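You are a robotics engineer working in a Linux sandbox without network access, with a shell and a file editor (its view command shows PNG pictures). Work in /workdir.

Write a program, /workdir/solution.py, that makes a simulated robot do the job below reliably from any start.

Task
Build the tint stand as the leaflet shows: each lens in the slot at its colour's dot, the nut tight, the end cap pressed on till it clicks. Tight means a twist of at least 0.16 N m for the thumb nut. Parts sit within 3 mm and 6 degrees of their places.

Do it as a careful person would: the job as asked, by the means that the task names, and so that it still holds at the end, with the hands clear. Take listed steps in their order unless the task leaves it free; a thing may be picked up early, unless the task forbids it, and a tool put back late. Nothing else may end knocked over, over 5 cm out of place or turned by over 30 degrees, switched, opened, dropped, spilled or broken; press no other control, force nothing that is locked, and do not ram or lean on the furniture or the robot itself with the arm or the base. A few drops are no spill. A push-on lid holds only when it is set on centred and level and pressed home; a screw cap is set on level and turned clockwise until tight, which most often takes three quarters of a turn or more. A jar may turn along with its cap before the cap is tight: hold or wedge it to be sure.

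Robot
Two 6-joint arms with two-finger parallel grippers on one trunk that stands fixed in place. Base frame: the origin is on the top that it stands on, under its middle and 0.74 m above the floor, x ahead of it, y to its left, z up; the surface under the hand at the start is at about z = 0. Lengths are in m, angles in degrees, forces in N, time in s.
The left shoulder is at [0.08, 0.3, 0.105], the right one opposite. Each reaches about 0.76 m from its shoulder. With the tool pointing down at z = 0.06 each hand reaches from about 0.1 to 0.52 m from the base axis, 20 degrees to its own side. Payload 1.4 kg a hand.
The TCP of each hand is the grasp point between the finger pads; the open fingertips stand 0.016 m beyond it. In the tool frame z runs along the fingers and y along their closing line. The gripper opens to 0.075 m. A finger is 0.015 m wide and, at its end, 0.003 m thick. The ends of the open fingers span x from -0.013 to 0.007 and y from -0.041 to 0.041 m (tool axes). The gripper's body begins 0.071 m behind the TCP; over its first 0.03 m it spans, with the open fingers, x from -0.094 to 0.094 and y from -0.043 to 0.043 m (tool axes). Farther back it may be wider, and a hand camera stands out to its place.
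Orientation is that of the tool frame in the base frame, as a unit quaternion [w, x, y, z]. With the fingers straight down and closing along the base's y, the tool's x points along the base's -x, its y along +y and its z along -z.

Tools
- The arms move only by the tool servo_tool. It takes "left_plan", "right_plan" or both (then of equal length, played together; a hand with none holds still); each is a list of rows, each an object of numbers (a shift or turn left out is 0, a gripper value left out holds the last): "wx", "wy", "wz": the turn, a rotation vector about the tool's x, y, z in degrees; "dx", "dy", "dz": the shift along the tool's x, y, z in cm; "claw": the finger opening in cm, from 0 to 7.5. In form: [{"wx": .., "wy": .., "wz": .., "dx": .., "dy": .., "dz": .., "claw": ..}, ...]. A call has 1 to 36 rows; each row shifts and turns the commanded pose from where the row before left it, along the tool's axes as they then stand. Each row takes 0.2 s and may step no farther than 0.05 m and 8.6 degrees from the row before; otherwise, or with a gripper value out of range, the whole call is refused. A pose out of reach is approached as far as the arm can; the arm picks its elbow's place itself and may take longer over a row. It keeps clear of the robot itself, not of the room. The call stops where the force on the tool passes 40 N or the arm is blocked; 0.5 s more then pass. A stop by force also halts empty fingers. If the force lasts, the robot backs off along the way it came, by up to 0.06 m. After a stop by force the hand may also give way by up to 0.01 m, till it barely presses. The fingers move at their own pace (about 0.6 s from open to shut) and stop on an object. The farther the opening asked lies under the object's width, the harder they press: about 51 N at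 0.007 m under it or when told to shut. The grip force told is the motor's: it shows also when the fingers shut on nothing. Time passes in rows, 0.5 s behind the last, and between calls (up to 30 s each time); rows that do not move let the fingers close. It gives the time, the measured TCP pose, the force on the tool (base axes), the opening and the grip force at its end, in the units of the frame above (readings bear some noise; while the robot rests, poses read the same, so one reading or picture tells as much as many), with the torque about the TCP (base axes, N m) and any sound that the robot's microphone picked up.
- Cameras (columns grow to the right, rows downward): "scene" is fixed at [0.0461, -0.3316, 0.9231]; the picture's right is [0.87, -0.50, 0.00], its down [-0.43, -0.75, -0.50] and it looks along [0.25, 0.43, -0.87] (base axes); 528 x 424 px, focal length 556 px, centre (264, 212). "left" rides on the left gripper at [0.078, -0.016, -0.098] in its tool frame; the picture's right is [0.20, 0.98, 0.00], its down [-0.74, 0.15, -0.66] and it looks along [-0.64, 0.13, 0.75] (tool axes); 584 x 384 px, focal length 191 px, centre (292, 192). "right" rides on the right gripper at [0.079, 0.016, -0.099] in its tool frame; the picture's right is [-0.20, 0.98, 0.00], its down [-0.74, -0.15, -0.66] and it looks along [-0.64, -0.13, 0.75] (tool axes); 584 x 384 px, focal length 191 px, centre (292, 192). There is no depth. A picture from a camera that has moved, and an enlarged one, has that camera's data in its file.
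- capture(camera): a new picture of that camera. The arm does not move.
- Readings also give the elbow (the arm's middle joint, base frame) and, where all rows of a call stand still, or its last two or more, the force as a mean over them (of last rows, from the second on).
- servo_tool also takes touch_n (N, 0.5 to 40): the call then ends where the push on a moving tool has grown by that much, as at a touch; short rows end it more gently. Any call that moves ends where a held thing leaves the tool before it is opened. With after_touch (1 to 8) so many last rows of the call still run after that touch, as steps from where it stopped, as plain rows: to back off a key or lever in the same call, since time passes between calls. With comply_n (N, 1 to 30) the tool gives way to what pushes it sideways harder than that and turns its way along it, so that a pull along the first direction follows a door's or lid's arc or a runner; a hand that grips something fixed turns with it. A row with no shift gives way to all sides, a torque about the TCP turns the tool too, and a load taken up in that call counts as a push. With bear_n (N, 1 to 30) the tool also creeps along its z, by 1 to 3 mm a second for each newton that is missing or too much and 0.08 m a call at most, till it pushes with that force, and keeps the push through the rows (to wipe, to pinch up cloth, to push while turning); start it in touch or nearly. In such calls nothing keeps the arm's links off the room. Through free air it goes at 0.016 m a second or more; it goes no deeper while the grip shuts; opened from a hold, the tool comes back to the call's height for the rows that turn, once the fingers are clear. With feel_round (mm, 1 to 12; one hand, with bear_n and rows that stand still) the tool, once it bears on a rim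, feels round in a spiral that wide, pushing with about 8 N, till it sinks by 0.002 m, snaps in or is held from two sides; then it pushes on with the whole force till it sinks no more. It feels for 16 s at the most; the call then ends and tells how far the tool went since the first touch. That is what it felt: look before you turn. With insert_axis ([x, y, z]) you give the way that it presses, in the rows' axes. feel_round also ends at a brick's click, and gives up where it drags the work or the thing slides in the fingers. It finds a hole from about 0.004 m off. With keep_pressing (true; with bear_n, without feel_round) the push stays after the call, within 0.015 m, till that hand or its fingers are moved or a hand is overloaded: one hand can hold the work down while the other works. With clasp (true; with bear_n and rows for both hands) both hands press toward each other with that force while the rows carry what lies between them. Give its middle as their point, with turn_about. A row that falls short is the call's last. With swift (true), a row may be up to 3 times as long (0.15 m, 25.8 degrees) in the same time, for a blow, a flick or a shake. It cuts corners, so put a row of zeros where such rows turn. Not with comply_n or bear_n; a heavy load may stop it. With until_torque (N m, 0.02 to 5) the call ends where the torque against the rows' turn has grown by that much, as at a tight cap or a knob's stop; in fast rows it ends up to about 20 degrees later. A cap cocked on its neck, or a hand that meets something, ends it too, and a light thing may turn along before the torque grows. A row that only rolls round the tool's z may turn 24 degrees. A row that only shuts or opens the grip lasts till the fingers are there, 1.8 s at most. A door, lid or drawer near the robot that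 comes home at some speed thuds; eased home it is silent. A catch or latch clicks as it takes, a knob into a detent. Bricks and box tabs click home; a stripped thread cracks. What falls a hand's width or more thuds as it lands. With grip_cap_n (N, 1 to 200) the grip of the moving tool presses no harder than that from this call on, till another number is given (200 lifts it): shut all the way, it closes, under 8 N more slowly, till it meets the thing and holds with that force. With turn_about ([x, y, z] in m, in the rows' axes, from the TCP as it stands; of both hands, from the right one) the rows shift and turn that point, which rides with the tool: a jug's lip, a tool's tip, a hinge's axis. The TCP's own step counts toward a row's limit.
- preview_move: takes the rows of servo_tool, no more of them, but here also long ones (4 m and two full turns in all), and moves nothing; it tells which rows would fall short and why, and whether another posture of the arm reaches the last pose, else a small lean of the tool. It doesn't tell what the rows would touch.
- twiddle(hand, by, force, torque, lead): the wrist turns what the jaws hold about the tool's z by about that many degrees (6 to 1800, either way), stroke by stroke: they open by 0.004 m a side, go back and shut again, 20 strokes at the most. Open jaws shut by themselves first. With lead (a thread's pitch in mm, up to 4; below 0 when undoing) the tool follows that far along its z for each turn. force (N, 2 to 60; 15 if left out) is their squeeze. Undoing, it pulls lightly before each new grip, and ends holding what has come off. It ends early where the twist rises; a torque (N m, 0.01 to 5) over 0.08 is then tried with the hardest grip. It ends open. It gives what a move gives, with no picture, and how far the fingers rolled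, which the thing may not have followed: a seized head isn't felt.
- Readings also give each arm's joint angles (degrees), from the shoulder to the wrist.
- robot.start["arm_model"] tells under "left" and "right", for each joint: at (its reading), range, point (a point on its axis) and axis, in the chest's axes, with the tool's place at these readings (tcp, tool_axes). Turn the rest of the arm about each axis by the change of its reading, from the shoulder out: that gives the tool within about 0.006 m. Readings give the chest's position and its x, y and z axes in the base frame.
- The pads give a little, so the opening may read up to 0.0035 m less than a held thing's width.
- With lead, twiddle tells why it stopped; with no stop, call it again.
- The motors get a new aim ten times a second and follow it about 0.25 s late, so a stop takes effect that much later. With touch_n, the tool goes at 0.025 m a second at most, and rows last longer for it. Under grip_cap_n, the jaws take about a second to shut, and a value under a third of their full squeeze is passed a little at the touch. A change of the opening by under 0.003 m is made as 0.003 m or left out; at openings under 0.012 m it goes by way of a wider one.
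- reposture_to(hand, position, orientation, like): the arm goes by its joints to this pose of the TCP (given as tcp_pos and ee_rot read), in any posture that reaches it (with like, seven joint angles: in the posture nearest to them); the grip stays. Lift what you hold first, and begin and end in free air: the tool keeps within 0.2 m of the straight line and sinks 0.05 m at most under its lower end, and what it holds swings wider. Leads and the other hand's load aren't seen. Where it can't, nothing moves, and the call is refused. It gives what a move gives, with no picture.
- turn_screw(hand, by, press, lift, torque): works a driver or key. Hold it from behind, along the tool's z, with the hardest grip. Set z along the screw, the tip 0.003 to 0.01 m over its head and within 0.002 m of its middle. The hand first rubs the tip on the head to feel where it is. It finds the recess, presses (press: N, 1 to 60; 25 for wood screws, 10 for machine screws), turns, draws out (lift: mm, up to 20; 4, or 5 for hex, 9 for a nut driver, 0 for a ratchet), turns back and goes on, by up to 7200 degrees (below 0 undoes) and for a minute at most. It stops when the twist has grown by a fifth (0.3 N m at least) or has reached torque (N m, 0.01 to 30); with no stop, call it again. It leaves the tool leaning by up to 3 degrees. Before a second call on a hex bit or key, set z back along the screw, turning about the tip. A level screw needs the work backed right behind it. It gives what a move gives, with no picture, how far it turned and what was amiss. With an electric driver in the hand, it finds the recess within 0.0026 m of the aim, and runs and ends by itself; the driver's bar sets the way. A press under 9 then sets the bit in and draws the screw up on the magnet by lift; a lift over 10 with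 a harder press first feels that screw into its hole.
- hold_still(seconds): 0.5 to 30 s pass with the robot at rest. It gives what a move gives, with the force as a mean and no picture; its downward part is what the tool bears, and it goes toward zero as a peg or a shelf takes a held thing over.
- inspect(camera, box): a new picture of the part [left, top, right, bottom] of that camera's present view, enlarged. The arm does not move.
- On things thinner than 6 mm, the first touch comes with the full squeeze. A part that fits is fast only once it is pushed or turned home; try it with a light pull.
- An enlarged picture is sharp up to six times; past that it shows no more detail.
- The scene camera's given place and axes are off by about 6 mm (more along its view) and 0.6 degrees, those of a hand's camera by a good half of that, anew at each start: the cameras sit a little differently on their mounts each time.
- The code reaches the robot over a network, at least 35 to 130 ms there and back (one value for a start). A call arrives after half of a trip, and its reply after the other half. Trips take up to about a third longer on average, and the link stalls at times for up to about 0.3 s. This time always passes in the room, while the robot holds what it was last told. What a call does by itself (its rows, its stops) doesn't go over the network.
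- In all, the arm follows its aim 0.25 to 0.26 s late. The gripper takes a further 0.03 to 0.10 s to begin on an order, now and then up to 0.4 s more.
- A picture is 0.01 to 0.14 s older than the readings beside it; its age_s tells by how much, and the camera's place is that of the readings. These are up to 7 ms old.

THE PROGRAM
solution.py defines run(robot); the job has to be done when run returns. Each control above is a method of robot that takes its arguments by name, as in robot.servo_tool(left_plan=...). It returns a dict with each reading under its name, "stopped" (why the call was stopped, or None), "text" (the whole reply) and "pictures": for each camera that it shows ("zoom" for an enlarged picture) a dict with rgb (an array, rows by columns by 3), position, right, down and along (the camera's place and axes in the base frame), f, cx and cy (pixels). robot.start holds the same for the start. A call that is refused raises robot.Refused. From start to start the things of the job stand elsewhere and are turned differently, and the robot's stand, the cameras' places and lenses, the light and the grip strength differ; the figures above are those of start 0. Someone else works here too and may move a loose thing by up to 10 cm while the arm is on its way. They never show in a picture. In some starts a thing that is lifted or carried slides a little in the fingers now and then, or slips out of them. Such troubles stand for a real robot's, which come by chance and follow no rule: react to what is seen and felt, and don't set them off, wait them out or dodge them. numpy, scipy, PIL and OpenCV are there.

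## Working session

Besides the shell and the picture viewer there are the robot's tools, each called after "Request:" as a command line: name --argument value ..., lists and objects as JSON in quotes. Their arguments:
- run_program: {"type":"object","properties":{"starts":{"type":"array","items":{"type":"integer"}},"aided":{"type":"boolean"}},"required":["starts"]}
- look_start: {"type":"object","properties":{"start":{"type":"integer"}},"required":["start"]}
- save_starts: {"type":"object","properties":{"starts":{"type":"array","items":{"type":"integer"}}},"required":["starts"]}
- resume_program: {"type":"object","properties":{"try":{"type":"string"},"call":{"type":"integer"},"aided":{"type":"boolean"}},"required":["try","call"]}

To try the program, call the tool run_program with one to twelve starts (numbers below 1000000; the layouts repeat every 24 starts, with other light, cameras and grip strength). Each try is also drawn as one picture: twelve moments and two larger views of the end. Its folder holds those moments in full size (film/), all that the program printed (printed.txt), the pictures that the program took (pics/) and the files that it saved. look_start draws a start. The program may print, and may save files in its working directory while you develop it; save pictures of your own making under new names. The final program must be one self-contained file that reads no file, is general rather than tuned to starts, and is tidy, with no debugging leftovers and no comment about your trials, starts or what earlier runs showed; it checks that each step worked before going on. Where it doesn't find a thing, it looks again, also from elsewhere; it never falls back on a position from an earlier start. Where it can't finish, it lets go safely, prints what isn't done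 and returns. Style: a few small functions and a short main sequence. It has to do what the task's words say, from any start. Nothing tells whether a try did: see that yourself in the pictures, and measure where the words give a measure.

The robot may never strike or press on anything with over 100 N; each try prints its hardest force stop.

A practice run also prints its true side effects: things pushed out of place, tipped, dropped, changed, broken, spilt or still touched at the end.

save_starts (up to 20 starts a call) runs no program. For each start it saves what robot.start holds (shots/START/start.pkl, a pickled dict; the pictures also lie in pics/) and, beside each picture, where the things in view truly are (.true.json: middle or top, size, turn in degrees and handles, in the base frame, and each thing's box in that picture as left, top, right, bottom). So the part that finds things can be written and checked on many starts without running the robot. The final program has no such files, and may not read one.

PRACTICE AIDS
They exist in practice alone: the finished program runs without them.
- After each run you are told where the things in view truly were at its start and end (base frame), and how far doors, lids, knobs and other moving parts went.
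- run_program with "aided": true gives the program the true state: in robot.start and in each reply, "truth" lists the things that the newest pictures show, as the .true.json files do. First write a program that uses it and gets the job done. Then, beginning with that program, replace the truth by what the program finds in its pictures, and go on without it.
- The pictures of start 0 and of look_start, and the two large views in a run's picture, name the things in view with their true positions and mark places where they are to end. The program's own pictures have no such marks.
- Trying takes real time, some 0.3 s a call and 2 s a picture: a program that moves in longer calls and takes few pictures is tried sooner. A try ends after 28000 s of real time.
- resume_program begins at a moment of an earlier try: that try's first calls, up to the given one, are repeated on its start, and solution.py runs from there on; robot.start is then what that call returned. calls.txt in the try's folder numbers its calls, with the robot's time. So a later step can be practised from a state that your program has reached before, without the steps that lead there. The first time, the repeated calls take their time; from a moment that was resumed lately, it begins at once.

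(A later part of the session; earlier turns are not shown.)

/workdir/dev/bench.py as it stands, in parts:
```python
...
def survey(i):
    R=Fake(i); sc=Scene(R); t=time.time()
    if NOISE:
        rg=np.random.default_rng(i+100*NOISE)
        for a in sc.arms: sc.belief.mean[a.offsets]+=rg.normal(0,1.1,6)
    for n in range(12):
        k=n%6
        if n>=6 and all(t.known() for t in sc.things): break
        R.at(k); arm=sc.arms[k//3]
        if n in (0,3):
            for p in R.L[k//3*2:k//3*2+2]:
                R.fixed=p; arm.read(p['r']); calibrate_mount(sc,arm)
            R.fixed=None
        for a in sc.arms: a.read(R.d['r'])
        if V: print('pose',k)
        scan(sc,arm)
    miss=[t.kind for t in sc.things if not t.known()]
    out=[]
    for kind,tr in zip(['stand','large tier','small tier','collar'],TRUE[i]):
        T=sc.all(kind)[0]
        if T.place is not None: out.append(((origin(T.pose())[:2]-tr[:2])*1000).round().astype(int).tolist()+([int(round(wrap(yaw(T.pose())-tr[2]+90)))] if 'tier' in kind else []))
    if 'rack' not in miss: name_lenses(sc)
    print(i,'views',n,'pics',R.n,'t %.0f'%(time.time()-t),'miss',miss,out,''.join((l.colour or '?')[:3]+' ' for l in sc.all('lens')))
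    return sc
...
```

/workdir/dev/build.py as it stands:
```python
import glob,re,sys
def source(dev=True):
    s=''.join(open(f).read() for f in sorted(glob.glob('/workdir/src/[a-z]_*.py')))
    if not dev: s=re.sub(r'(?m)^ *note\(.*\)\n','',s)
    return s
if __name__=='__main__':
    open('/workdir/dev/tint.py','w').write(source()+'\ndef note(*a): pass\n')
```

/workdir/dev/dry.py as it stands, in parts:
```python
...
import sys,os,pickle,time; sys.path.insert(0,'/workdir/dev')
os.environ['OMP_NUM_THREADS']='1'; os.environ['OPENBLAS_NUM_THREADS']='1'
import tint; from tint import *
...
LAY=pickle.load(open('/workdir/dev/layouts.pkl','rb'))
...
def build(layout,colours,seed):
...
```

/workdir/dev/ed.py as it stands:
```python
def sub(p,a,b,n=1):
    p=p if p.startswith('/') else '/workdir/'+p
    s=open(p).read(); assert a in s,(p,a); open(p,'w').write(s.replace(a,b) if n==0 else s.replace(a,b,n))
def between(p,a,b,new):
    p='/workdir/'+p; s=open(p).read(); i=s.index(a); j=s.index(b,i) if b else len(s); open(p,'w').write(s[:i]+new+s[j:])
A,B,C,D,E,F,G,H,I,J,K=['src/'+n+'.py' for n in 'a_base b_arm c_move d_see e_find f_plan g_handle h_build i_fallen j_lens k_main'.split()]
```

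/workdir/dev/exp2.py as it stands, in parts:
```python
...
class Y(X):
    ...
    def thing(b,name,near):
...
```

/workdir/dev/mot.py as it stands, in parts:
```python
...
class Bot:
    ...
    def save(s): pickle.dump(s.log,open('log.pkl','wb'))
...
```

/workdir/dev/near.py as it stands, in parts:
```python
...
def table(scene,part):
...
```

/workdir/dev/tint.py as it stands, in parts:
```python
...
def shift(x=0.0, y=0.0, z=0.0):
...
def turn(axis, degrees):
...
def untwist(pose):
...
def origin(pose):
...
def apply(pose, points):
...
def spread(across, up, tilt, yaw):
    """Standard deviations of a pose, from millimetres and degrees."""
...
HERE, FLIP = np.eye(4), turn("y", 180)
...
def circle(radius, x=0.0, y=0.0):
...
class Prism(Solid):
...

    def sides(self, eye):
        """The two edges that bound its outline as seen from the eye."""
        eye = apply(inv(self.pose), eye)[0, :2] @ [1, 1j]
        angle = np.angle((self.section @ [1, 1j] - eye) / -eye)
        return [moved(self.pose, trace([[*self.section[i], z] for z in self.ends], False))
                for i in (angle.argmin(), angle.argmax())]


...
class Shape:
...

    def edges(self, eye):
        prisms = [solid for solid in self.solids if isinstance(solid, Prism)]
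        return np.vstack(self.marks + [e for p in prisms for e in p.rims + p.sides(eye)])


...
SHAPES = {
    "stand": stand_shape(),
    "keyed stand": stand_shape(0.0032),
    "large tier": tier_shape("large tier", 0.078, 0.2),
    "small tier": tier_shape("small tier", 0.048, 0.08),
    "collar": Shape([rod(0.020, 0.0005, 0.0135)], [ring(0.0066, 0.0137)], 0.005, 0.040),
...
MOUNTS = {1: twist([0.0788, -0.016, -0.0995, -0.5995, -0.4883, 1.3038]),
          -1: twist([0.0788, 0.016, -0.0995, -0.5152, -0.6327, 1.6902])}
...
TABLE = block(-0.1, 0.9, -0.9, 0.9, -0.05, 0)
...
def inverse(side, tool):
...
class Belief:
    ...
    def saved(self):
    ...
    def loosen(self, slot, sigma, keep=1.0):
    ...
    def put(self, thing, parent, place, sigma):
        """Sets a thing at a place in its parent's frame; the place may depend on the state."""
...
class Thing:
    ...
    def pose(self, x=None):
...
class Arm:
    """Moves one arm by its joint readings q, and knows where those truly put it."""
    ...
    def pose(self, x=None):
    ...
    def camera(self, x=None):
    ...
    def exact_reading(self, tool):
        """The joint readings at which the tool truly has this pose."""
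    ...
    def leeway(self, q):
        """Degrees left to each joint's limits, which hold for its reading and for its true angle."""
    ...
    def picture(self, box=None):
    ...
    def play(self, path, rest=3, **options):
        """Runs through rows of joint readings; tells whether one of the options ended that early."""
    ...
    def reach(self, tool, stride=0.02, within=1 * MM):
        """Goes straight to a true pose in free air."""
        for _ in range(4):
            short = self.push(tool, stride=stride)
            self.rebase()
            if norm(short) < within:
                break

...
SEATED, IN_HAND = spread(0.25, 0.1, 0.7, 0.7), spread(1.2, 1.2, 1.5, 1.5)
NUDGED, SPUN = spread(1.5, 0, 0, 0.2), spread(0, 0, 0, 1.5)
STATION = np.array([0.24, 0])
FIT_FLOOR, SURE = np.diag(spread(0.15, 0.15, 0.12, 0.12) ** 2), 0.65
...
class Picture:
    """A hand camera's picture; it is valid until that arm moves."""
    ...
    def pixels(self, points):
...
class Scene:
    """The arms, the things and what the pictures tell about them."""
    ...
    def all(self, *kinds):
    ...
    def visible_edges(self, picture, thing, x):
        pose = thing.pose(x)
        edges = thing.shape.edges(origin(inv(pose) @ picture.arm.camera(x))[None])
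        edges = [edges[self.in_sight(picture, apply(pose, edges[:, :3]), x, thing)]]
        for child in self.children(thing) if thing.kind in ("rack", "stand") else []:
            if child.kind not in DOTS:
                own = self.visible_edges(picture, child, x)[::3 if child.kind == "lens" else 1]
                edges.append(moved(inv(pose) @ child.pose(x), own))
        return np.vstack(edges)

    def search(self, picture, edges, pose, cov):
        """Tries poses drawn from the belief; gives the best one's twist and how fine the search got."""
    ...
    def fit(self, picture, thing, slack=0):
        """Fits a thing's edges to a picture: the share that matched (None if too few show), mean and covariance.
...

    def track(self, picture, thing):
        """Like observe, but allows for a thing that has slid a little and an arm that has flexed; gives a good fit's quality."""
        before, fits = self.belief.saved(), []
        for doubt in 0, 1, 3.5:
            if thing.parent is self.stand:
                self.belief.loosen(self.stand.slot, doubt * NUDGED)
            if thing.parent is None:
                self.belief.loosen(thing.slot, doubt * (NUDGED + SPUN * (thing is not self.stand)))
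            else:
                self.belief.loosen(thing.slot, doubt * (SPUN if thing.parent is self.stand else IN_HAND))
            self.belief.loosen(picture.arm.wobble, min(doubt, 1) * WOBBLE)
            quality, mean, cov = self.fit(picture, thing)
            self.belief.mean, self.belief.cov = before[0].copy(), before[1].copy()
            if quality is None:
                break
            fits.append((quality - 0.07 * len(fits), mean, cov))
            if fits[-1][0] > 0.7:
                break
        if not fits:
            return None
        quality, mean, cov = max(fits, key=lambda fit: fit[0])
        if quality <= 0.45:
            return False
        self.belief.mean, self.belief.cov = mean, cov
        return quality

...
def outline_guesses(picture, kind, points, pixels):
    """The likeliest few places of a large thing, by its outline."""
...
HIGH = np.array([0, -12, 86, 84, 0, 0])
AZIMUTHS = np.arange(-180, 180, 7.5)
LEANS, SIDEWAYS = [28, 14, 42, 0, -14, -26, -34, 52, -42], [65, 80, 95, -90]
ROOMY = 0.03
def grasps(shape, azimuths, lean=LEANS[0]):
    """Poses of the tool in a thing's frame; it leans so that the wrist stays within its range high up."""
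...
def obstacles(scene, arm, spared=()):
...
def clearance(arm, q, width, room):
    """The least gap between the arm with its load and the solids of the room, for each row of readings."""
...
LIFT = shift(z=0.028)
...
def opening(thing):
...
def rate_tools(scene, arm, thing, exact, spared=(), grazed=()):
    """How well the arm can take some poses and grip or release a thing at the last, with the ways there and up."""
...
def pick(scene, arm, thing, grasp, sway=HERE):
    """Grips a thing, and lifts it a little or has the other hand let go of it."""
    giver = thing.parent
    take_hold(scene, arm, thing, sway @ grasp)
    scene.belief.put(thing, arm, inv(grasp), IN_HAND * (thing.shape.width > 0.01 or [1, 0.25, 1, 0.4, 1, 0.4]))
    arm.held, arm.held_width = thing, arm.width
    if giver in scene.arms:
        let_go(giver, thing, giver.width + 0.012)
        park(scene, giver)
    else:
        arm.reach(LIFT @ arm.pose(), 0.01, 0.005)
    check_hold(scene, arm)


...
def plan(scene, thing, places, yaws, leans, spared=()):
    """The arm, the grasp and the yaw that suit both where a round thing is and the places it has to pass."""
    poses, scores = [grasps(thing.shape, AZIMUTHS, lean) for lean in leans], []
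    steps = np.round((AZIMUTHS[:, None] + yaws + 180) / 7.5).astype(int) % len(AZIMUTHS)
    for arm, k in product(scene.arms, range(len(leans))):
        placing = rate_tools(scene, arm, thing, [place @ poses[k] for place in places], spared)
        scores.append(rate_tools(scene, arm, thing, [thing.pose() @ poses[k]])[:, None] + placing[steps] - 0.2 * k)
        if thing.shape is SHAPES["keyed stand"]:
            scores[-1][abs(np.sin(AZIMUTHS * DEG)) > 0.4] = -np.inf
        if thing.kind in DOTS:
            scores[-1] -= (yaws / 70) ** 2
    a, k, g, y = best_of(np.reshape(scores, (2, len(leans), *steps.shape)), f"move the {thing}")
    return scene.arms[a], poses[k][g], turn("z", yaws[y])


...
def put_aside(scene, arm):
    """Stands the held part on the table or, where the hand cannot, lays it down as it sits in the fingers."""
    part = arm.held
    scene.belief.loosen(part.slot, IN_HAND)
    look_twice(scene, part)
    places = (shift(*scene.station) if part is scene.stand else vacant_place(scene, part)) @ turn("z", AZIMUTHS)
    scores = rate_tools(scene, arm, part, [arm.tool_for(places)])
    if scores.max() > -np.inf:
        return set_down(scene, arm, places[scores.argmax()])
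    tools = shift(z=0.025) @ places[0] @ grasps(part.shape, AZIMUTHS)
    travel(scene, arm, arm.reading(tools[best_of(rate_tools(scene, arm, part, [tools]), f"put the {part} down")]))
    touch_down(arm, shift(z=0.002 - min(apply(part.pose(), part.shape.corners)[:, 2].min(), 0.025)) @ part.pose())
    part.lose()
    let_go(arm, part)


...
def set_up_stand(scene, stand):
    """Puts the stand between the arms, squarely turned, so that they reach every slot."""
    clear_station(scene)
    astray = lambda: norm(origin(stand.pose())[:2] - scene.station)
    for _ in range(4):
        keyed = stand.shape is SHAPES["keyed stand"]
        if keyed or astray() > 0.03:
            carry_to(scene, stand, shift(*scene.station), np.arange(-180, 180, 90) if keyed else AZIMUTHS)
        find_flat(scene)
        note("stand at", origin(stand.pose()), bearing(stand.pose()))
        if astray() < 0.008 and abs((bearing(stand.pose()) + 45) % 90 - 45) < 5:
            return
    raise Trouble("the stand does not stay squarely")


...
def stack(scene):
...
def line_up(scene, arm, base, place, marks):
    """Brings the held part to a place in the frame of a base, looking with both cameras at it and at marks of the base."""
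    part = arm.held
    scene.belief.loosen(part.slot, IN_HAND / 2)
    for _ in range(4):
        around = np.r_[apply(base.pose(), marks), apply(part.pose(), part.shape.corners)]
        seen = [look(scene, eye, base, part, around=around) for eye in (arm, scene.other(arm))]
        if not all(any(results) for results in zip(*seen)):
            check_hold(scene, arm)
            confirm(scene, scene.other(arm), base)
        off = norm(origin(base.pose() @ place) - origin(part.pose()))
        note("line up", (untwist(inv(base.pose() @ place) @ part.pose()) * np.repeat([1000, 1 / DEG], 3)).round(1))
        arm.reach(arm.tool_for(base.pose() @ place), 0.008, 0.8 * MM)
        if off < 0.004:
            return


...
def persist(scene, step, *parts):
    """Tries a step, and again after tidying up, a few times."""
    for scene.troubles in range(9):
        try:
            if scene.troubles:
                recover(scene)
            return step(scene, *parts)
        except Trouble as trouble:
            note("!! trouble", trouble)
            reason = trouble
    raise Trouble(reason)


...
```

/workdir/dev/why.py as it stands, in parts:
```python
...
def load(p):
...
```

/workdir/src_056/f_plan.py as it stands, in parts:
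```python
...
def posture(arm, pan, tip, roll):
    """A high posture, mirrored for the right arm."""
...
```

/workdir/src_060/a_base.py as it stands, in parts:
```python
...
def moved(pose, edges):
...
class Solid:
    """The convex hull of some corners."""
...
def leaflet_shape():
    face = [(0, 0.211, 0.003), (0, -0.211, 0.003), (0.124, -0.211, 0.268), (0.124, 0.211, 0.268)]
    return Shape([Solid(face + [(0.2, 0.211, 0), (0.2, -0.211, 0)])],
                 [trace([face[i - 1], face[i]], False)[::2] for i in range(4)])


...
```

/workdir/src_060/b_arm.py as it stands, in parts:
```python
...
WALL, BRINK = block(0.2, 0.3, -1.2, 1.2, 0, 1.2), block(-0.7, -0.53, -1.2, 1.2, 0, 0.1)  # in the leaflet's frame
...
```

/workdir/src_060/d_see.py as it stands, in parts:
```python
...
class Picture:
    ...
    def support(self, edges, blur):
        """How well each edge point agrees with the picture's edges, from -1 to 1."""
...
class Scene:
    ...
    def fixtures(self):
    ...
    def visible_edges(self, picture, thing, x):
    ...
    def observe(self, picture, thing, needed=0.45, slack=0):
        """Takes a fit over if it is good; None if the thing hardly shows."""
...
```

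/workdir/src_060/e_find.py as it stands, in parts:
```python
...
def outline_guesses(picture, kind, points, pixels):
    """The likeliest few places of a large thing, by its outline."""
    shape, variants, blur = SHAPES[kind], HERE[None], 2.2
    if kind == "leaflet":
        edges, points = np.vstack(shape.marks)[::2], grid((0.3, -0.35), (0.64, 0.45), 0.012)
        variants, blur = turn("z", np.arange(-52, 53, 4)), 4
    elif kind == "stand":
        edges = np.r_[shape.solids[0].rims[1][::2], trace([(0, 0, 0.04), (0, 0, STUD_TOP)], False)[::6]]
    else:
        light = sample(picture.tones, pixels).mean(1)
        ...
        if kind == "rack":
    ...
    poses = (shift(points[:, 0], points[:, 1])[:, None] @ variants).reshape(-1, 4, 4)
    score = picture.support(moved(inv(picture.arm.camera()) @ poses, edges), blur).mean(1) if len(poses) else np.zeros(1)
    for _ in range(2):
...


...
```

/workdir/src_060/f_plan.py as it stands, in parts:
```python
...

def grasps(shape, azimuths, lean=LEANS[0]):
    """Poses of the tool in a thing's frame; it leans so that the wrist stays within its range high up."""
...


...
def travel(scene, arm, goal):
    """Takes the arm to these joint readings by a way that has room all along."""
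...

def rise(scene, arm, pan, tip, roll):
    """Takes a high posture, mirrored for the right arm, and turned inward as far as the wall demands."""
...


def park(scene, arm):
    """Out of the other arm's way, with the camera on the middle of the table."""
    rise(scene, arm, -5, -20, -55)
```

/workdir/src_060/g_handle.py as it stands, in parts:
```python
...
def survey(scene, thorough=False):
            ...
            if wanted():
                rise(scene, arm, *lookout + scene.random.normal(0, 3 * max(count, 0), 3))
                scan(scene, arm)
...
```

View /tmp/w.png

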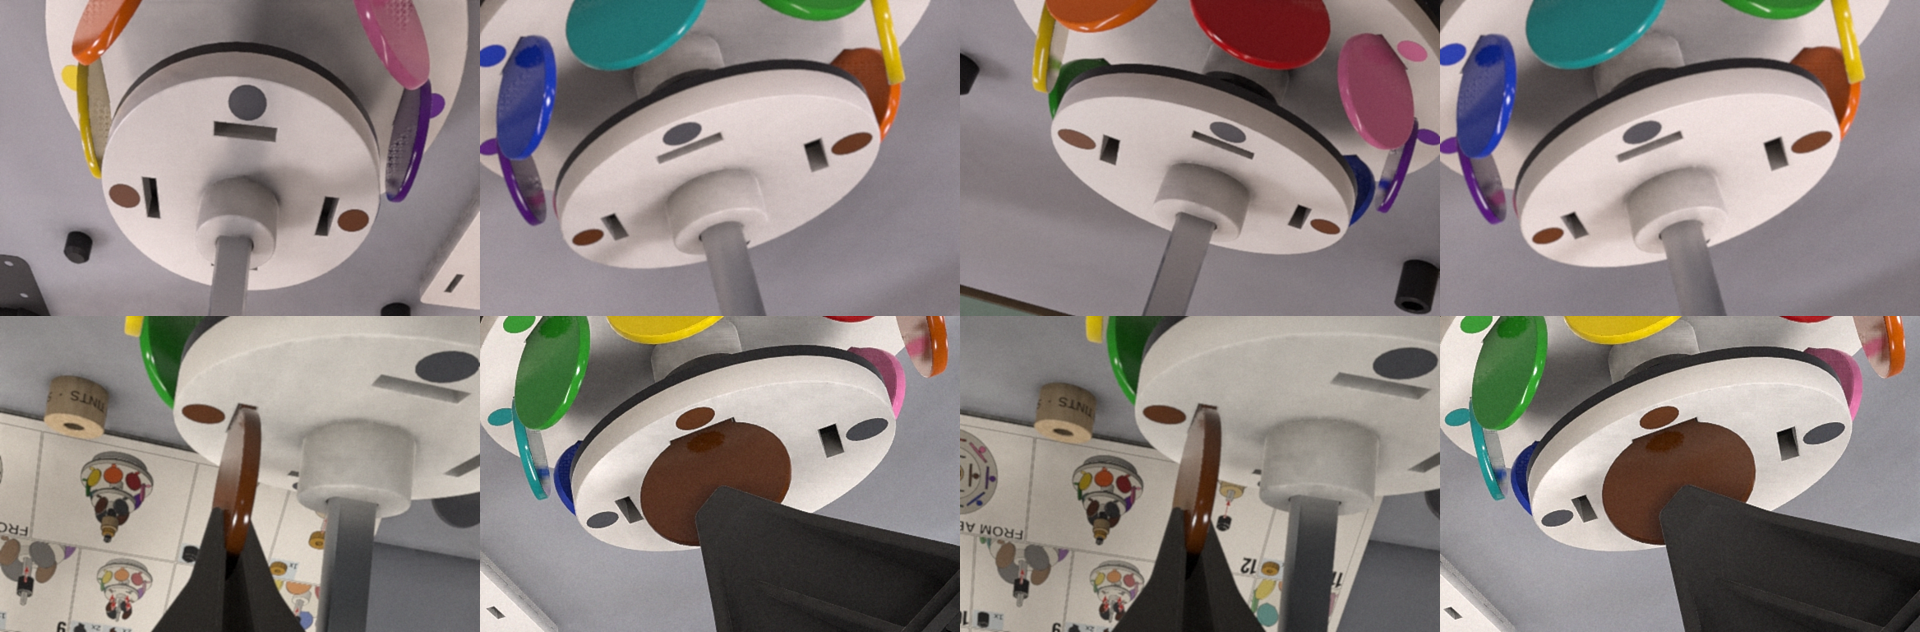

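```bash
cd /workdir && grep -E 'stand at|station|flat lead|carry_to|trouble' runs/060_start44/log.txt | head -24 | cut -c1-120; for s in 42 43 45 46; do grep -B4 -m1 'stand is not where' runs/060_start$s/log.txt | cut -c1-120; done; grep -h SEATED runs/060*/log.txt | awk '{printf "%.2f\n",$4}' | sort | head -12 | tr '\n' ' '; grep -E 'fit .* nut' runs/060_start44/log.txt | tail -2 | cut -c1-140
cat > /tmp/t.py <<'EOF'
import sys; sys.path.insert(0,'/workdir/dev')
from dry import *
import tint
for seed in range(6):
    scene=build(*LAY[20],seed+100)
    for a in scene.arms: a.q=a.aim=HIGH+a.side*np.array([-5,0,0,0,-20,-55])
    for t in scene.things[:12]:
        if t.kind not in('rack','leaflet','stand','nut'): t.place=shift(2,2)
    scene.stand.place=shift(.24,0)
    nut=scene.all('nut')[0]; out=[]
    for a in scene.arms:
        for lean in (-55,-48,-42,-34,-26,-14,0,14,28,42,52,60,68):
            s=rate_tools(scene,a,nut,[nut.pose()@grasps(nut.shape,AZIMUTHS,lean)])
            if s.max()>-np.inf: out.append('%s %d:%.1f(%d)'%(a.name[0],lean,s.max(),(s>-np.inf).sum()))
    print(seed,out)
a=scene.arms[1]
for lean in (-55,-42,-34,-14,0,28):
    T=nut.pose()@grasps(nut.shape,AZIMUTHS,lean); q=a.exact_reading(T); lw=a.leeway(q).min(1); k=lw.argmax()
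    qb=a.exact_reading(T[k]@nut.shape.back)
    print(lean,AZIMUTHS[k],q[k].round(),lw[k].round(1),qb.round(),clearance(a,np.array([q[k],qb]),opening(nut),obstacles(scene,a,[nut])).round(3))
EOF
python3 /tmp/t.py
```

```text
[134 225s] station [0.24 0.  ] 0.0 ['spacer']
[134 225s] carry_to spacer
[154 267s] carry_to stand
[195 336s] flat lead 28.3640972783208
[195 336s] stand at [0.2414 0.0032 0.0001] 144.01668673340515
[195 336s] carry_to stand
[237 405s] flat lead 33.64938183658654
[237 405s] stand at [ 0.2412 -0.0032  0.    ] 174.34567453447136
[237 405s] carry_to stand
[278 472s] flat lead 35.37789555614864
[278 472s] stand at [ 0.2397 -0.0014  0.    ] 174.41486893858882
[278 472s] carry_to stand
[319 538s] flat lead 36.58601786961215
[319 538s] stand at [ 0.2418 -0.0018  0.    ] 174.0813076870894
[319 538s] !! trouble the stand does not stay squarely
[323 542s] station [0.24 0.  ] 0.0 []
[323 542s] carry_to stand
[366 620s] flat lead 21.154080987269083
[366 620s] stand at [ 0.242  -0.0019  0.    ] 78.21642484178625
[366 620s] carry_to stand
[406 685s] flat lead 17.439010554951565
[406 685s] stand at [0.2397 0.0018 0.    ] 94.99359820278352
[452 760s] carry_to large tier
[810 1421s] carry_to small tier
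[122 205s] find_flat
[125 209s]   fit left stand 0.16 [ 2.6 -2.2 -0.  -0.  -0.  -0.1] [0.2455 0.0043 0.    ] 23
[125 209s]   fit left stand 0.18 [ 3.9 -3.   0.  -0.  -0.  -0.1] [0.2469 0.0042 0.    ] 23
[125 209s]   fit left stand 0.28 [-18.8 -11.4   0.    0.    0.    0.2] [ 0.2293 -0.0125  0.0001] 23
[125 209s] !! trouble the stand is not where it was
[104 166s] pick right stand
[107 171s]   fit right stand 0.1 [ 0.4  0.1 -0.  -0.  -0.  -0. ] [ 0.2222 -0.0816 -0.    ] 0
[107 171s]   fit right stand 0.21 [-4.3  2.1 -0.   0.   0.  -0. ] [ 0.2175 -0.0796 -0.    ] 0
[107 171s]   fit right stand 0.17 [-8.5  8.7  0.  -0.   0.   0. ] [ 0.2133 -0.073   0.    ] 0
[107 171s] !! trouble the stand is not where it was
[159 285s] find_flat
[162 290s]   fit left stand 0.13 [ 1.1 -0.6  0.   0.   0.  -0.1] [0.2415 0.0007 0.    ] 13
[162 290s]   fit left stand 0.14 [ 1.8 -1.5  0.  -0.  -0.  -0.1] [ 0.2425 -0.      0.    ] 13
[162 290s]   fit left stand 0.15 [ 3.  -3.5  0.   0.   0.  -0. ] [ 0.2441 -0.0017  0.    ] 13
[162 290s] !! trouble the stand is not where it was
[136 252s]   fit left stand 0.72 [ 4.  -2.  -4.1  0.2 -0.4  0.1] [ 0.2323 -0.0301  0.0268] -30
[141 261s]   fit left stand 0.38 [ 0.7 -2.  -0.  -0.   0.   1.9] [ 0.2331 -0.0341 -0.    ] -28
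[141 261s]   fit left stand 0.48 [-0.1  0.3 -0.  -0.   0.1 -0.5] [ 0.2335 -0.0317 -0.    ] -30
[141 261s]   fit left stand 0.55 [-2.4  1.4  0.  -0.   0.  -0.3] [ 0.2322 -0.0296  0.    ] -30
[141 261s] !! trouble the stand is not where it was
0.83 0.83 0.84 0.84 0.85 0.85 0.86 0.86 0.87 0.87 0.87 0.87 [131 212s]   fit right nut 0.32 [-10.6   6.6   0.   -0.    0.    0. ] [ 0.1356 -0.1533  0.    ] 0
[132 212s]   fit right nut 0.53 [ 4.8 10.6 -0.  -0.   0.   0. ] [ 0.3225 -0.3242 -0.    ] 0
0 ['r -34:-4.0(1)']
1 ['r -34:-4.0(1)']
2 ['r -34:-4.0(1)']
3 ['r -34:-4.0(1)']
4 ['r -34:-4.0(1)']
5 ['r -34:-4.0(1)']
-55 97.5 [ 70.  20. 145.  61. -23.  20.] 26.1 [ 77.  19. 133.  76. -18.  16.] [-0.031 -0.013]
-42 -120.0 [-91.   5. 145.  62.  18. -19.] 25.3 [-97.   4. 132.  77.  14. -14.] [-0.021 -0.014]
-34 -112.5 [-82.  -4. 145.  62.  15. -23.] 24.9 [-87.  -5. 132.  78.  12. -18.] [-0.025 -0.012]
-14 -15.0 [-16. -14. 140.  61.  -2.   5.] 25.8 [-16. -16. 127.  76.  -2.   4.] [-0.027  0.026]
0 -15.0 [-17. -33. 146.  60.  -2.   5.] 24.3 [-17. -35. 133.  75.  -2.   5.] [-0.044  0.004]
28 15.0 [-47. -66. 154.  70.  23.  62.] 16.1 [-82. -56. 140.  93.  26. 102.] [-0.053 -0.055]
```

```bash
cd /workdir && grep -E "small .*'nut'" runs/060_start44/log.txt | cut -c1-120 | sort -t: -k2 | grep -E "0\.[6-9]" | head -3; cat > /tmp/t.py <<'EOF'
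import sys; sys.path.insert(0,'/workdir/dev')
from dry import *
import tint
scene=build(*LAY[20],100)
for a in scene.arms: a.q=a.aim=HIGH+a.side*np.array([-5,0,0,0,-20,-55])
for t in scene.things[:12]:
    if t.kind not in('rack','leaflet','stand','nut'): t.place=shift(2,2)
scene.stand.place=shift(.24,0)
nut=scene.all('nut')[0]; a=scene.arms[1]; print(origin(nut.pose()))
az=np.arange(-180,180,3.75); room=obstacles(scene,a,[nut]); names={}
for lean in (-60,-52,-46,-42,-38,-34,-30,-26,-20,-14,0,14,28,42,52,60):
    T=nut.pose()@grasps(nut.shape,az,lean); back=nut.shape.back
    tools=np.stack([T,T@(back+HERE)/2,T@back,LIFT@T],1); q=a.exact_reading(tools); lw=a.leeway(q); lw[:,1:,3]+=12; sl=lw.min((1,2))
    g=clearance(a,q.reshape(-1,6),opening(nut),room).reshape(-1,4).min(1)*1000
    gt=clearance(a,q.reshape(-1,6),opening(nut),[(TABLE,HERE,0)]).reshape(-1,4).min(1)*1000
    sc=np.minimum(sl,g); k=np.argsort(-sc)[:5]
    print(lean,['az%.0f sl%.0f(j%d) g%.0f t%.0f'%(az[i],sl[i],lw[i].min(0).argmin(),g[i],gt[i]) for i in k])
EOF
python3 /tmp/t.py
```

```text
[94 153s] small [ 0.135 -0.324  0.   ] {('nut', None): 0.94}
[ 0.136 -0.324  0.   ]
-60 ['az19 sl10(j3) g11 t-40', 'az-52 sl10(j3) g10 t-40', 'az15 sl10(j3) g13 t-40', 'az-49 sl10(j3) g12 t-40', 'az11 sl10(j3) g14 t-40']
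-52 ['az11 sl13(j3) g13 t-24', 'az8 sl13(j3) g14 t-24', 'az-41 sl12(j3) g14 t-24', 'az-45 sl13(j3) g12 t-24', 'az4 sl12(j3) g15 t-24']
-46 ['az4 sl15(j3) g15 t-12', 'az-38 sl15(j3) g15 t-12', 'az0 sl14(j3) g16 t-12', 'az-34 sl14(j3) g16 t-12', 'az-4 sl14(j3) g17 t-12']
-42 ['az-34 sl16(j3) g16 t-4', 'az-4 sl16(j3) g17 t-4', 'az-30 sl16(j3) g17 t-4', 'az-8 sl16(j3) g17 t-4', 'az-26 sl16(j3) g17 t-4']
-38 ['az-41 sl18(j3) g11 t4', 'az-45 sl18(j3) g10 t4', 'az-38 sl17(j3) g10 t4', 'az-34 sl17(j3) g10 t4', 'az-30 sl17(j3) g9 t4']
-34 ['az-52 sl19(j3) g5 t5', 'az-49 sl19(j3) g4 t5', 'az-56 sl19(j3) g4 t5', 'az-45 sl19(j3) g3 t5', 'az-41 sl19(j3) g2 t5']
-30 ['az-56 sl20(j3) g-1 t5', 'az-60 sl20(j3) g-1 t5', 'az-52 sl20(j3) g-2 t5', 'az-49 sl20(j3) g-4 t5', 'az-64 sl21(j3) g-5 t5']
-26 ['az-60 sl21(j3) g-3 t5', 'az-56 sl21(j3) g-4 t5', 'az-64 sl21(j3) g-6 t5', 'az-52 sl21(j3) g-7 t5', 'az-75 sl22(j3) g-8 t5']
-20 ['az-52 sl22(j3) g-14 t6', 'az-56 sl22(j3) g-15 t6', 'az-82 sl22(j3) g-15 t6', 'az-79 sl22(j3) g-16 t6', 'az-86 sl22(j3) g-16 t6']
-14 ['az-82 sl22(j3) g-18 t7', 'az-86 sl22(j3) g-19 t7', 'az52 sl22(j3) g-20 t7', 'az-49 sl23(j3) g-20 t7', 'az-79 sl22(j3) g-20 t7']
0 ['az-49 sl23(j3) g-25 t8', 'az-52 sl23(j3) g-25 t8', 'az-56 sl23(j3) g-25 t8', 'az-60 sl23(j3) g-25 t8', 'az-64 sl23(j3) g-25 t8']
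14 ['az-101 sl14(j3) g-37 t7', 'az79 sl11(j5) g-37 t7', 'az-98 sl15(j3) g-39 t7', 'az75 sl13(j3) g-39 t7', 'az56 sl16(j3) g-40 t7']
28 ['az79 sl-22(j5) g-37 t6', 'az-101 sl-15(j5) g-37 t6', 'az-124 sl-27(j5) g-40 t6', 'az56 sl-10(j5) g-40 t6', 'az75 sl-20(j5) g-40 t6']
42 ['az-101 sl-36(j5) g-37 t5', 'az-105 sl-37(j5) g-38 t5', 'az79 sl-39(j5) g-37 t5', 'az-109 sl-37(j5) g-40 t5', 'az56 sl-34(j5) g-40 t5']
52 ['az-98 sl-44(j5) g-41 t0', 'az-94 sl-44(j5) g-44 t0', 'az56 sl-44(j5) g-40 t0', 'az-101 sl-44(j5) g-37 t0', 'az60 sl-45(j5) g-40 t0']
60 ['az-82 sl-49(j5) g-45 t-23', 'az-79 sl-49(j5) g-46 t-23', 'az-86 sl-49(j5) g-44 t-23', 'az-90 sl-49(j5) g-43 t-23', 'az-94 sl-49(j5) g-41 t-23']
```

```bash
cd /workdir && cat runs/060_start46/pics/661_zoom.json; echo; ls runs/060_start46/pics/*.png | wc -l; grep -cE 'inspect|capture' runs/060_start46/calls.txt; ls runs/060_start46/pics/*.png | tail -2; tail -2 runs/060_start46/calls.txt; grep -E 'inspect|capture' runs/060_start46/calls.txt | awk '{print NR,$1}' | awk '$2>=660 && $2<=666'; grep 'fit .* leaflet' runs/059_start17/log.txt | cut -c1-120; cat dev/seatq.py | head -40
```

```text
{"position": [0.2323, -0.3498, 0.3004], "right": [-0.7828, 0.6213, -0.0353], "down": [0.1842, 0.2856, 0.9405], "along": [0.5944, 0.7297, -0.3381], "f": 1144.7, "cx": -410.9, "cy": 540.0, "age_s": 0.049}
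390
387
runs/060_start46/pics/997_zoom.png
runs/060_start46/pics/998_zoom.png
946 1735.8 s servo_tool
947 1739.0 s servo_tool
282 660
283 661
284 664
285 665
[19 29s]   fit left leaflet 0.99 [-28.4  11.8   9.4   0.8   6.6  -3.7] [ 0.4892 -0.0531  0.0094] 48
import re,glob,numpy as np
out=[]
for f in sorted(glob.glob('runs/05[45]_start*/log.txt')):
    L=open(f).read().split('\n')
    for i,l in enumerate(L):
        if '] SEATED' in l:
            j=i; qs={}
            while j>0 and ' square ' not in L[j]:
                m=re.search(r'fit (left|right) (\w+) lens ([\d.]+|None)',L[j])
                if m and m.group(3)!='None': qs.setdefault(m.group(1),[]).append(float(m.group(3)))
                j-=1
            b=sorted([max(v) for v in qs.values()],reverse=True)
            out.append((b[0] if b else 0,b[1] if len(b)>1 else -1,f.split('/')[1],l[:14]))
out.sort(); print(len(out)); 
for o in out[:14]: print(o)
print(np.percentile([o[0] for o in out],[5,25,50]))
```

```bash
cd /workdir && cat > /tmp/e3.py <<'EOF'
import sys; sys.path.insert(0,'/workdir/dev')
from ed import *
sub(A,'''    def sides(self, eye):''','''    def outline(self, eye):
        """The parts of its rims that bound its outline as seen from the eye."""
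        axis = self.pose[:3, 2]
        for rim, sign in zip(self.rims, (-1, 1)):
            view = eye - rim[:, :3]
            yield rim[(sign * view @ axis > 0) != ((view * np.cross(rim[:, 3:], axis)).sum(1) > 0)]

    def sides(self, eye):''')
sub(A,'''    def edges(self, eye):
        prisms = [solid for solid in self.solids if isinstance(solid, Prism)]
        return np.vstack(self.marks + [e for p in prisms for e in p.rims + p.sides(eye)])''','''    def edges(self, eye, dark=False):
        """Its edges; of a dark thing only the outline shows."""
        prisms = [solid for solid in self.solids if isinstance(solid, Prism)]
        return np.vstack(self.marks + [e for p in prisms for e in [*(p.outline(eye) if dark else p.rims), *p.sides(eye)]])''')
sub(D,'''picture.arm.camera(x))[None])
        edges = [edges''','''picture.arm.camera(x))[None], thing.parent in self.arms and thing.colour in DARK)
        edges = [edges''')
sub(D,'STATION = np.array([0.24, 0])','STATION, DARK = np.array([0.24, 0]), ("brown", "grey")')
sub(D,'''NUDGED, SPUN =''','''CLAMPED = IN_HAND * [1, 0.25, 1, 0.4, 1, 0.4]
NUDGED, SPUN =''')
sub(D,'''    def track(self, picture, thing):''','''    def play(self, thing):
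        """How far a thing may slide unseen in the fingers, on the spindle, in a slot or on the table."""
        if thing.parent in self.arms:
            return CLAMPED if thing.shape is SHAPES["lens"] else IN_HAND
        if thing.parent is None:
            return NUDGED + SPUN * (thing is not self.stand)
        return SPUN if thing.parent is self.stand else IN_HAND

    def track(self, picture, thing):''')
between(D,'''        for doubt in 0, 1, 3.5:''','''            self.belief.loosen(picture.arm.wobble''','''        for doubt, enough in (0, 0.7), (1, 0.52 if thing.kind == "lens" else 0.7), (3.5, 0):
            if thing.parent is self.stand:
                self.belief.loosen(self.stand.slot, doubt * NUDGED)
            self.belief.loosen(thing.slot, doubt * self.play(thing))
''')
sub(D,'if fits[-1][0] > 0.7:','if any(fit[0] > enough for fit in fits):')
sub(G,'''    scene.belief.put(thing, arm, inv(grasp), IN_HAND * (thing.shape.width > 0.01 or [1, 0.25, 1, 0.4, 1, 0.4]))
''','''    scene.belief.put(thing, arm, inv(grasp), np.zeros(6))
    scene.belief.loosen(thing.slot, scene.play(thing))
''')
sub(G,'scene.belief.loosen(part.slot, IN_HAND)','scene.belief.loosen(part.slot, scene.play(part))')
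sub(H,'scene.belief.loosen(part.slot, IN_HAND / 2)','scene.belief.loosen(part.slot, scene.play(part) / 2)')
sub(H,'''    for _ in range(4):
        keyed =''','''    for tolerance in 5, 6.5, 8, 10:
        keyed =''')
sub(H,'% 90 - 45) < 5:','% 90 - 45) < tolerance:')
sub(F,'-34, 52, -42]','-34, 52, -39]')
sub(G,'''    poses, scores = [grasps(thing.shape, AZIMUTHS, lean) for lean in leans], []
''','''    poses, scores = [grasps(thing.shape, AZIMUTHS, lean + scene.random.normal(0, min(scene.troubles, 3) * (len(leans) > 1))) for lean in leans], []
''')
sub(K,'in range(9):','in range(12):')
EOF
python3 /tmp/e3.py && python3 dev/build.py && cat > dev/off.py <<'EOF'
"""offline pictures"""
import sys,os,glob,json,re; sys.path.insert(0,'/workdir/dev')
os.environ['OMP_NUM_THREADS']='1'
import tint; from tint import *
from PIL import Image
np.set_printoptions(precision=3,suppress=True,linewidth=200)
tint.note=lambda *a:None
def pic_of(run,call):
    calls=[int(l.split()[0]) for l in open(f'/workdir/runs/{run}/calls.txt') if re.search('inspect|capture',l)]
    fs=sorted(glob.glob(f'/workdir/runs/{run}/pics/*.png'),key=lambda f:int(os.path.basename(f).split('_')[0]))[3:]
    f=fs[calls.index(call)]; d=json.load(open(f[:-4]+'.json')); d['rgb']=np.array(Image.open(f).convert('RGB')); d['file']=f
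    cam=np.eye(4); cam[:3]=np.c_[d['right'],d['down'],d['along'],d['position']]; d['cam']=cam
    return d
class R:
    start=None
def read(arm,r): arm.q=HIGH+arm.side*np.array([-5.,0,0,0,-20,-55]); arm.width=.013
Arm.read=read
def aim(arm,d):
    u,_,v=np.linalg.svd(d['cam'][:3,:3]); c=d['cam'].copy(); c[:3,:3]=u@v
    arm.q=inverse(arm.side,c@inv(MOUNTS[arm.side])); return Picture(arm,d)
EOF
cat > /tmp/t.py <<'EOF'
import sys; sys.path.insert(0,'/workdir/dev')
from off import *
L=shift(.49,-.065)@turn('z',46); ims=[]
for run in '060_start41','059_start17':
  caps=[int(l.split()[0]) for l in open(f'runs/{run}/calls.txt') if 'capture' in l][:2]
  for k,c in enumerate(caps):
    scene=Scene(R()); arm=scene.arms[k]; d=pic_of(run,c); p=aim(arm,d)
    print(run,c,d['file'],"cam x'",origin(inv(L)@arm.camera()))
    for spot,yaw in outline_guesses(p,'leaflet',None,None):
        before=scene.belief.saved(); t=scene.leaflet
        scene.belief.put(t,None,shift(*spot)@turn('z',yaw),spread(12,6,2,4))
        q,x,P=scene.fit(p,t,30); print('  guess',spot,yaw,'q',q,untwist(t.pose(x))*[1,1,1,57,57,57])
        im=d['rgb'].copy()
        for u in p.pixels(apply(inv(arm.camera(x))@t.pose(x),np.vstack(t.shape.marks)[:,:3])): cv2.circle(im,tuple(int(v) for v in u),1,(255,0,0),-1)
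        ims.append(im); scene.belief.mean,scene.belief.cov=before; t.place=None
        break
Image.fromarray(np.vstack([np.hstack(ims[:2]),np.hstack(ims[2:])])).save('/tmp/w.png')
EOF
python3 /tmp/t.py
```

```text
060_start41 16 /workdir/runs/060_start41/pics/020_left.png cam x' [0.02  0.282 0.439]
  guess [ 0.504 -0.038  0.   ] 52.0 q 0.775135794608854 [ 0.514 -0.044 -0.005 -2.625 -2.143 47.142]
060_start41 40 /workdir/runs/060_start41/pics/049_right.png cam x' [-0.188  0.077  0.438]
  guess [ 0.456 -0.074  0.   ] 48.0 q 0.9488587616710542 [ 0.474 -0.061  0.002 -1.963  3.447 45.367]
059_start17 16 /workdir/runs/059_start17/pics/020_left.png cam x' [0.02  0.285 0.438]
  guess [ 0.456 -0.062  0.   ] 48.0 q 0.9486525774502407 [ 0.473 -0.063 -0.003 -2.364  1.46  47.765]
059_start17 36 /workdir/runs/059_start17/pics/044_right.png cam x' [-0.189  0.078  0.438]
  guess [ 0.444 -0.062  0.   ] 48.0 q 0.9227595359974886 [ 0.469 -0.056  0.001 -1.842  3.416 45.617]
```

View /tmp/w.png

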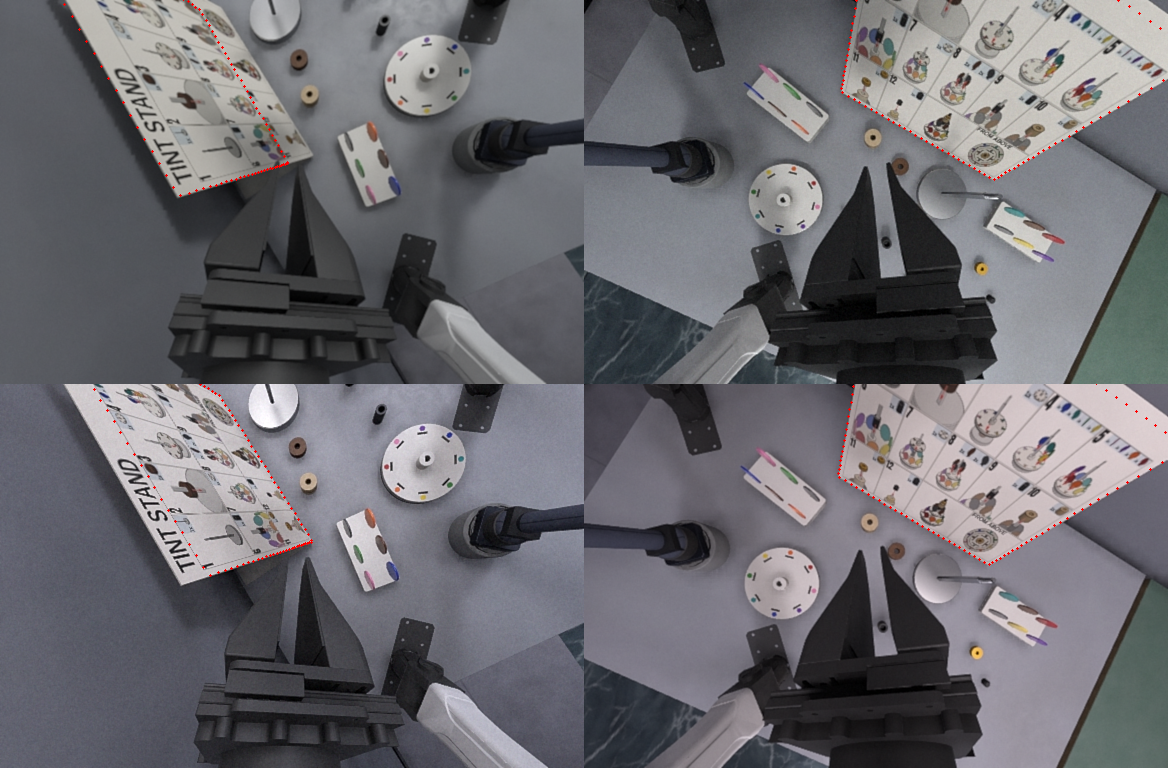

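```bash
cd /workdir && cat > /tmp/e4.py <<'EOF'
import sys; sys.path.insert(0,'/workdir/dev')
from ed import *
sub(A,'[Solid(face + [(0.2, 0.211, 0), (0.2, -0.211, 0)])]','[Solid(face + [(x, y, z) for x, z in ((0.145, 0.31), (0.2, 0)) for y in (-0.211, 0.211)])]')
sub(E,'''    score = picture.support(moved(inv(picture.arm.camera()) @ poses, edges), blur)''','''    if kind == "leaflet":
        poses = poses[origin(inv(poses) @ picture.arm.camera())[:, 0] < -0.08]
    score = picture.support(moved(inv(picture.arm.camera()) @ poses, edges), blur)''')
between(F,'def rise(','def park(','''def rise(scene, arm, lookout):
    """Goes to a lookout, turned inward as far as it takes to stay well clear of the wall."""
    postures = posture(arm, lookout - np.arange(0, 90, 5)[:, None] * [1, 0, 0])
    room = [(solid, pose, (solid is WALL) * 0.02 * min(1 + scene.troubles, 4)) for solid, pose in scene.fixtures()]
    travel(scene, arm, postures[clearance(arm, postures, arm.width, room).argmax()])


''')
sub(F,'rise(scene, arm, -5, -20, -55)','travel(scene, arm, posture(arm, [-5, -20, -55]))')
sub(F,'def grasps(','''def posture(arm, angles):
    """A high posture from its pan, tip and roll, mirrored for the right arm."""
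    return HIGH + arm.side * np.array(angles) @ np.eye(6)[[0, 4, 5]]


def grasps(''')
sub(G,'rise(scene, arm, *lookout +','rise(scene, arm, lookout +')
sub(I,'rise(scene, arm, *lookout +','rise(scene, arm, lookout +')
EOF
python3 /tmp/e4.py; python3 dev/build.py; cat > /tmp/t2.py <<'EOF'
import sys; sys.path.insert(0,'/workdir/dev')
from off import *
# refit held dark lenses in real pictures: tier first, then the lens from its logged place
def logged(run,call,who):
    out={}
    for l in open(f'runs/{run}/log.txt'):
        m=re.match(r'\[(\d+) \d+s\]\s+fit (\w+) (.*?) ([\d.]+) \[(.*?)\] \[(.*?)\] (-?\d+)',l)
        if m and int(m[1])==call: out.setdefault(m[3],[]).append((float(m[4]),np.array(m[6].split(),float),int(m[7])))
    return out
ims=[]
for run,call,k,col in ('060_start46',665,1,'brown'),('060_start37',719,0,'grey'),('060_start36',550,1,'brown'),('060_start40',654,1,'grey'):
    lg=logged(run,call,k); d=pic_of(run,call); own=pic_of(run,call-1)
    for dark in (0,1):
        tint.DARK=('brown','grey') if dark else ()
        scene=Scene(R()); B=scene.belief; eye,hand=scene.arms[k],scene.arms[1-k]
        tier=scene.all('small tier')[0]; q,p,y=lg['small tier'][0]
        B.put(tier,None,shift(*p)@turn('z',y),spread(.1,.1,.1,.5))
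        ph,pe=aim(hand,own),aim(eye,d); hand.width=0.003
        for pic in ph,pe:
            best=max([(lambda r:(r[0] or 0,r[1],r[2]))(scene.fit(pic,tier)) for _ in range(6)],key=lambda r:r[0]); B.mean,B.cov=best[1:]; print('tier %.2f'%best[0],end=' ')
        lens=scene.all('lens')[0]; lens.colour=col; q,p,y=lg[col+' lens'][0]
        res=[]
        for pitch in (9.5,-9.5):
          for roll in (7.5,-7.5):
            P=shift(*p)@turn('z',y)@turn('y',pitch)@turn('x',roll); B.put(lens,hand,inv(hand.pose())@P,IN_HAND); r=scene.fit(ph,lens); res.append((r[0] or 0,P,r))
        q,P,r=max(res,key=lambda v:v[0]); B.put(lens,hand,inv(hand.pose())@P,IN_HAND); scene.observe(ph,lens); print('own %.2f'%q,end=' ')
        P0=lens.pose(); sv=B.saved(); out=[]
        for doubt in 0,1,3.5:
            B.loosen(lens.slot,doubt*IN_HAND); q,x,_=scene.fit(pe,lens); out.append('%.2f %s'%(q,(untwist(inv(P0)@lens.pose(x))*np.repeat([1000,57],3)).round(1))); B.mean,B.cov=sv[0].copy(),sv[1].copy()
            if doubt==0:
                im=d['rgb'].copy(); e=scene.visible_edges(pe,lens,x)
                for u in pe.pixels(apply(inv(eye.camera(x))@lens.pose(x),e[:,:3])): cv2.circle(im,tuple(int(v) for v in u),2,(0,255,0),-1)
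                ims.append(cv2.resize(im,(438,288)))
        print(run,dark,*out)
Image.fromarray(np.vstack([np.hstack(ims[::2]),np.hstack(ims[1::2])])).save('/tmp/w.png')
EOF
python3 /tmp/t2.py
```

```text
tier 0.74 tier 0.85 own 0.82 060_start46 0 0.53 [-6.1 -0.5  3.1 -0.7 -0.6  0.2] 0.88 [-3.6 -4.9  2.2 -2.5 -0.4 -0.8] 0.87 [-3.2 -5.2  2.4 -2.7 -1.5 -0.9]
tier 0.74 tier 0.85 own 0.84 060_start46 1 0.72 [-0.3  0.   0.2  0.  -0.2 -0.1] 0.84 [-6.3 -2.8  3.9 -1.5 -0.9  4.3] 0.86 [-5.  -2.9  4.8 -1.5 -2.5  4.9]
tier 0.49 tier 0.59 own 0.79 060_start37 0 0.70 [-0.9  0.2  0.4  0.  -0.4 -0. ] 0.68 [-0.8  0.2  0.3  0.1 -0.7  0. ] 0.79 [-4.1  3.4  4.9  0.9 -1.1 -7.1]
tier 0.49 tier 0.59 own 0.81 060_start37 1 0.75 [ 0.2 -0.  -0.   0.1 -0.3  0. ] 0.75 [ 0.2 -0.  -0.1  0.1 -0.6 -0. ] 0.76 [-3.7  3.4  3.8  1.2 -1.5 -6.8]Traceback (most recent call last):
  File "/tmp/t2.py", line 12, in <module>
    lg=logged(run,call,k); d=pic_of(run,call); own=pic_of(run,call-1)
                                                   ~~~~~~^^^^^^^^^^^^
  File "/workdir/dev/off.py", line 11, in pic_of
    f=fs[calls.index(call)]; d=json.load(open(f[:-4]+'.json')); d['rgb']=np.array(Image.open(f).convert('RGB')); d['file']=f
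         ~~~~~~~~~~~^^^^^^
ValueError: 549 is not in list
```

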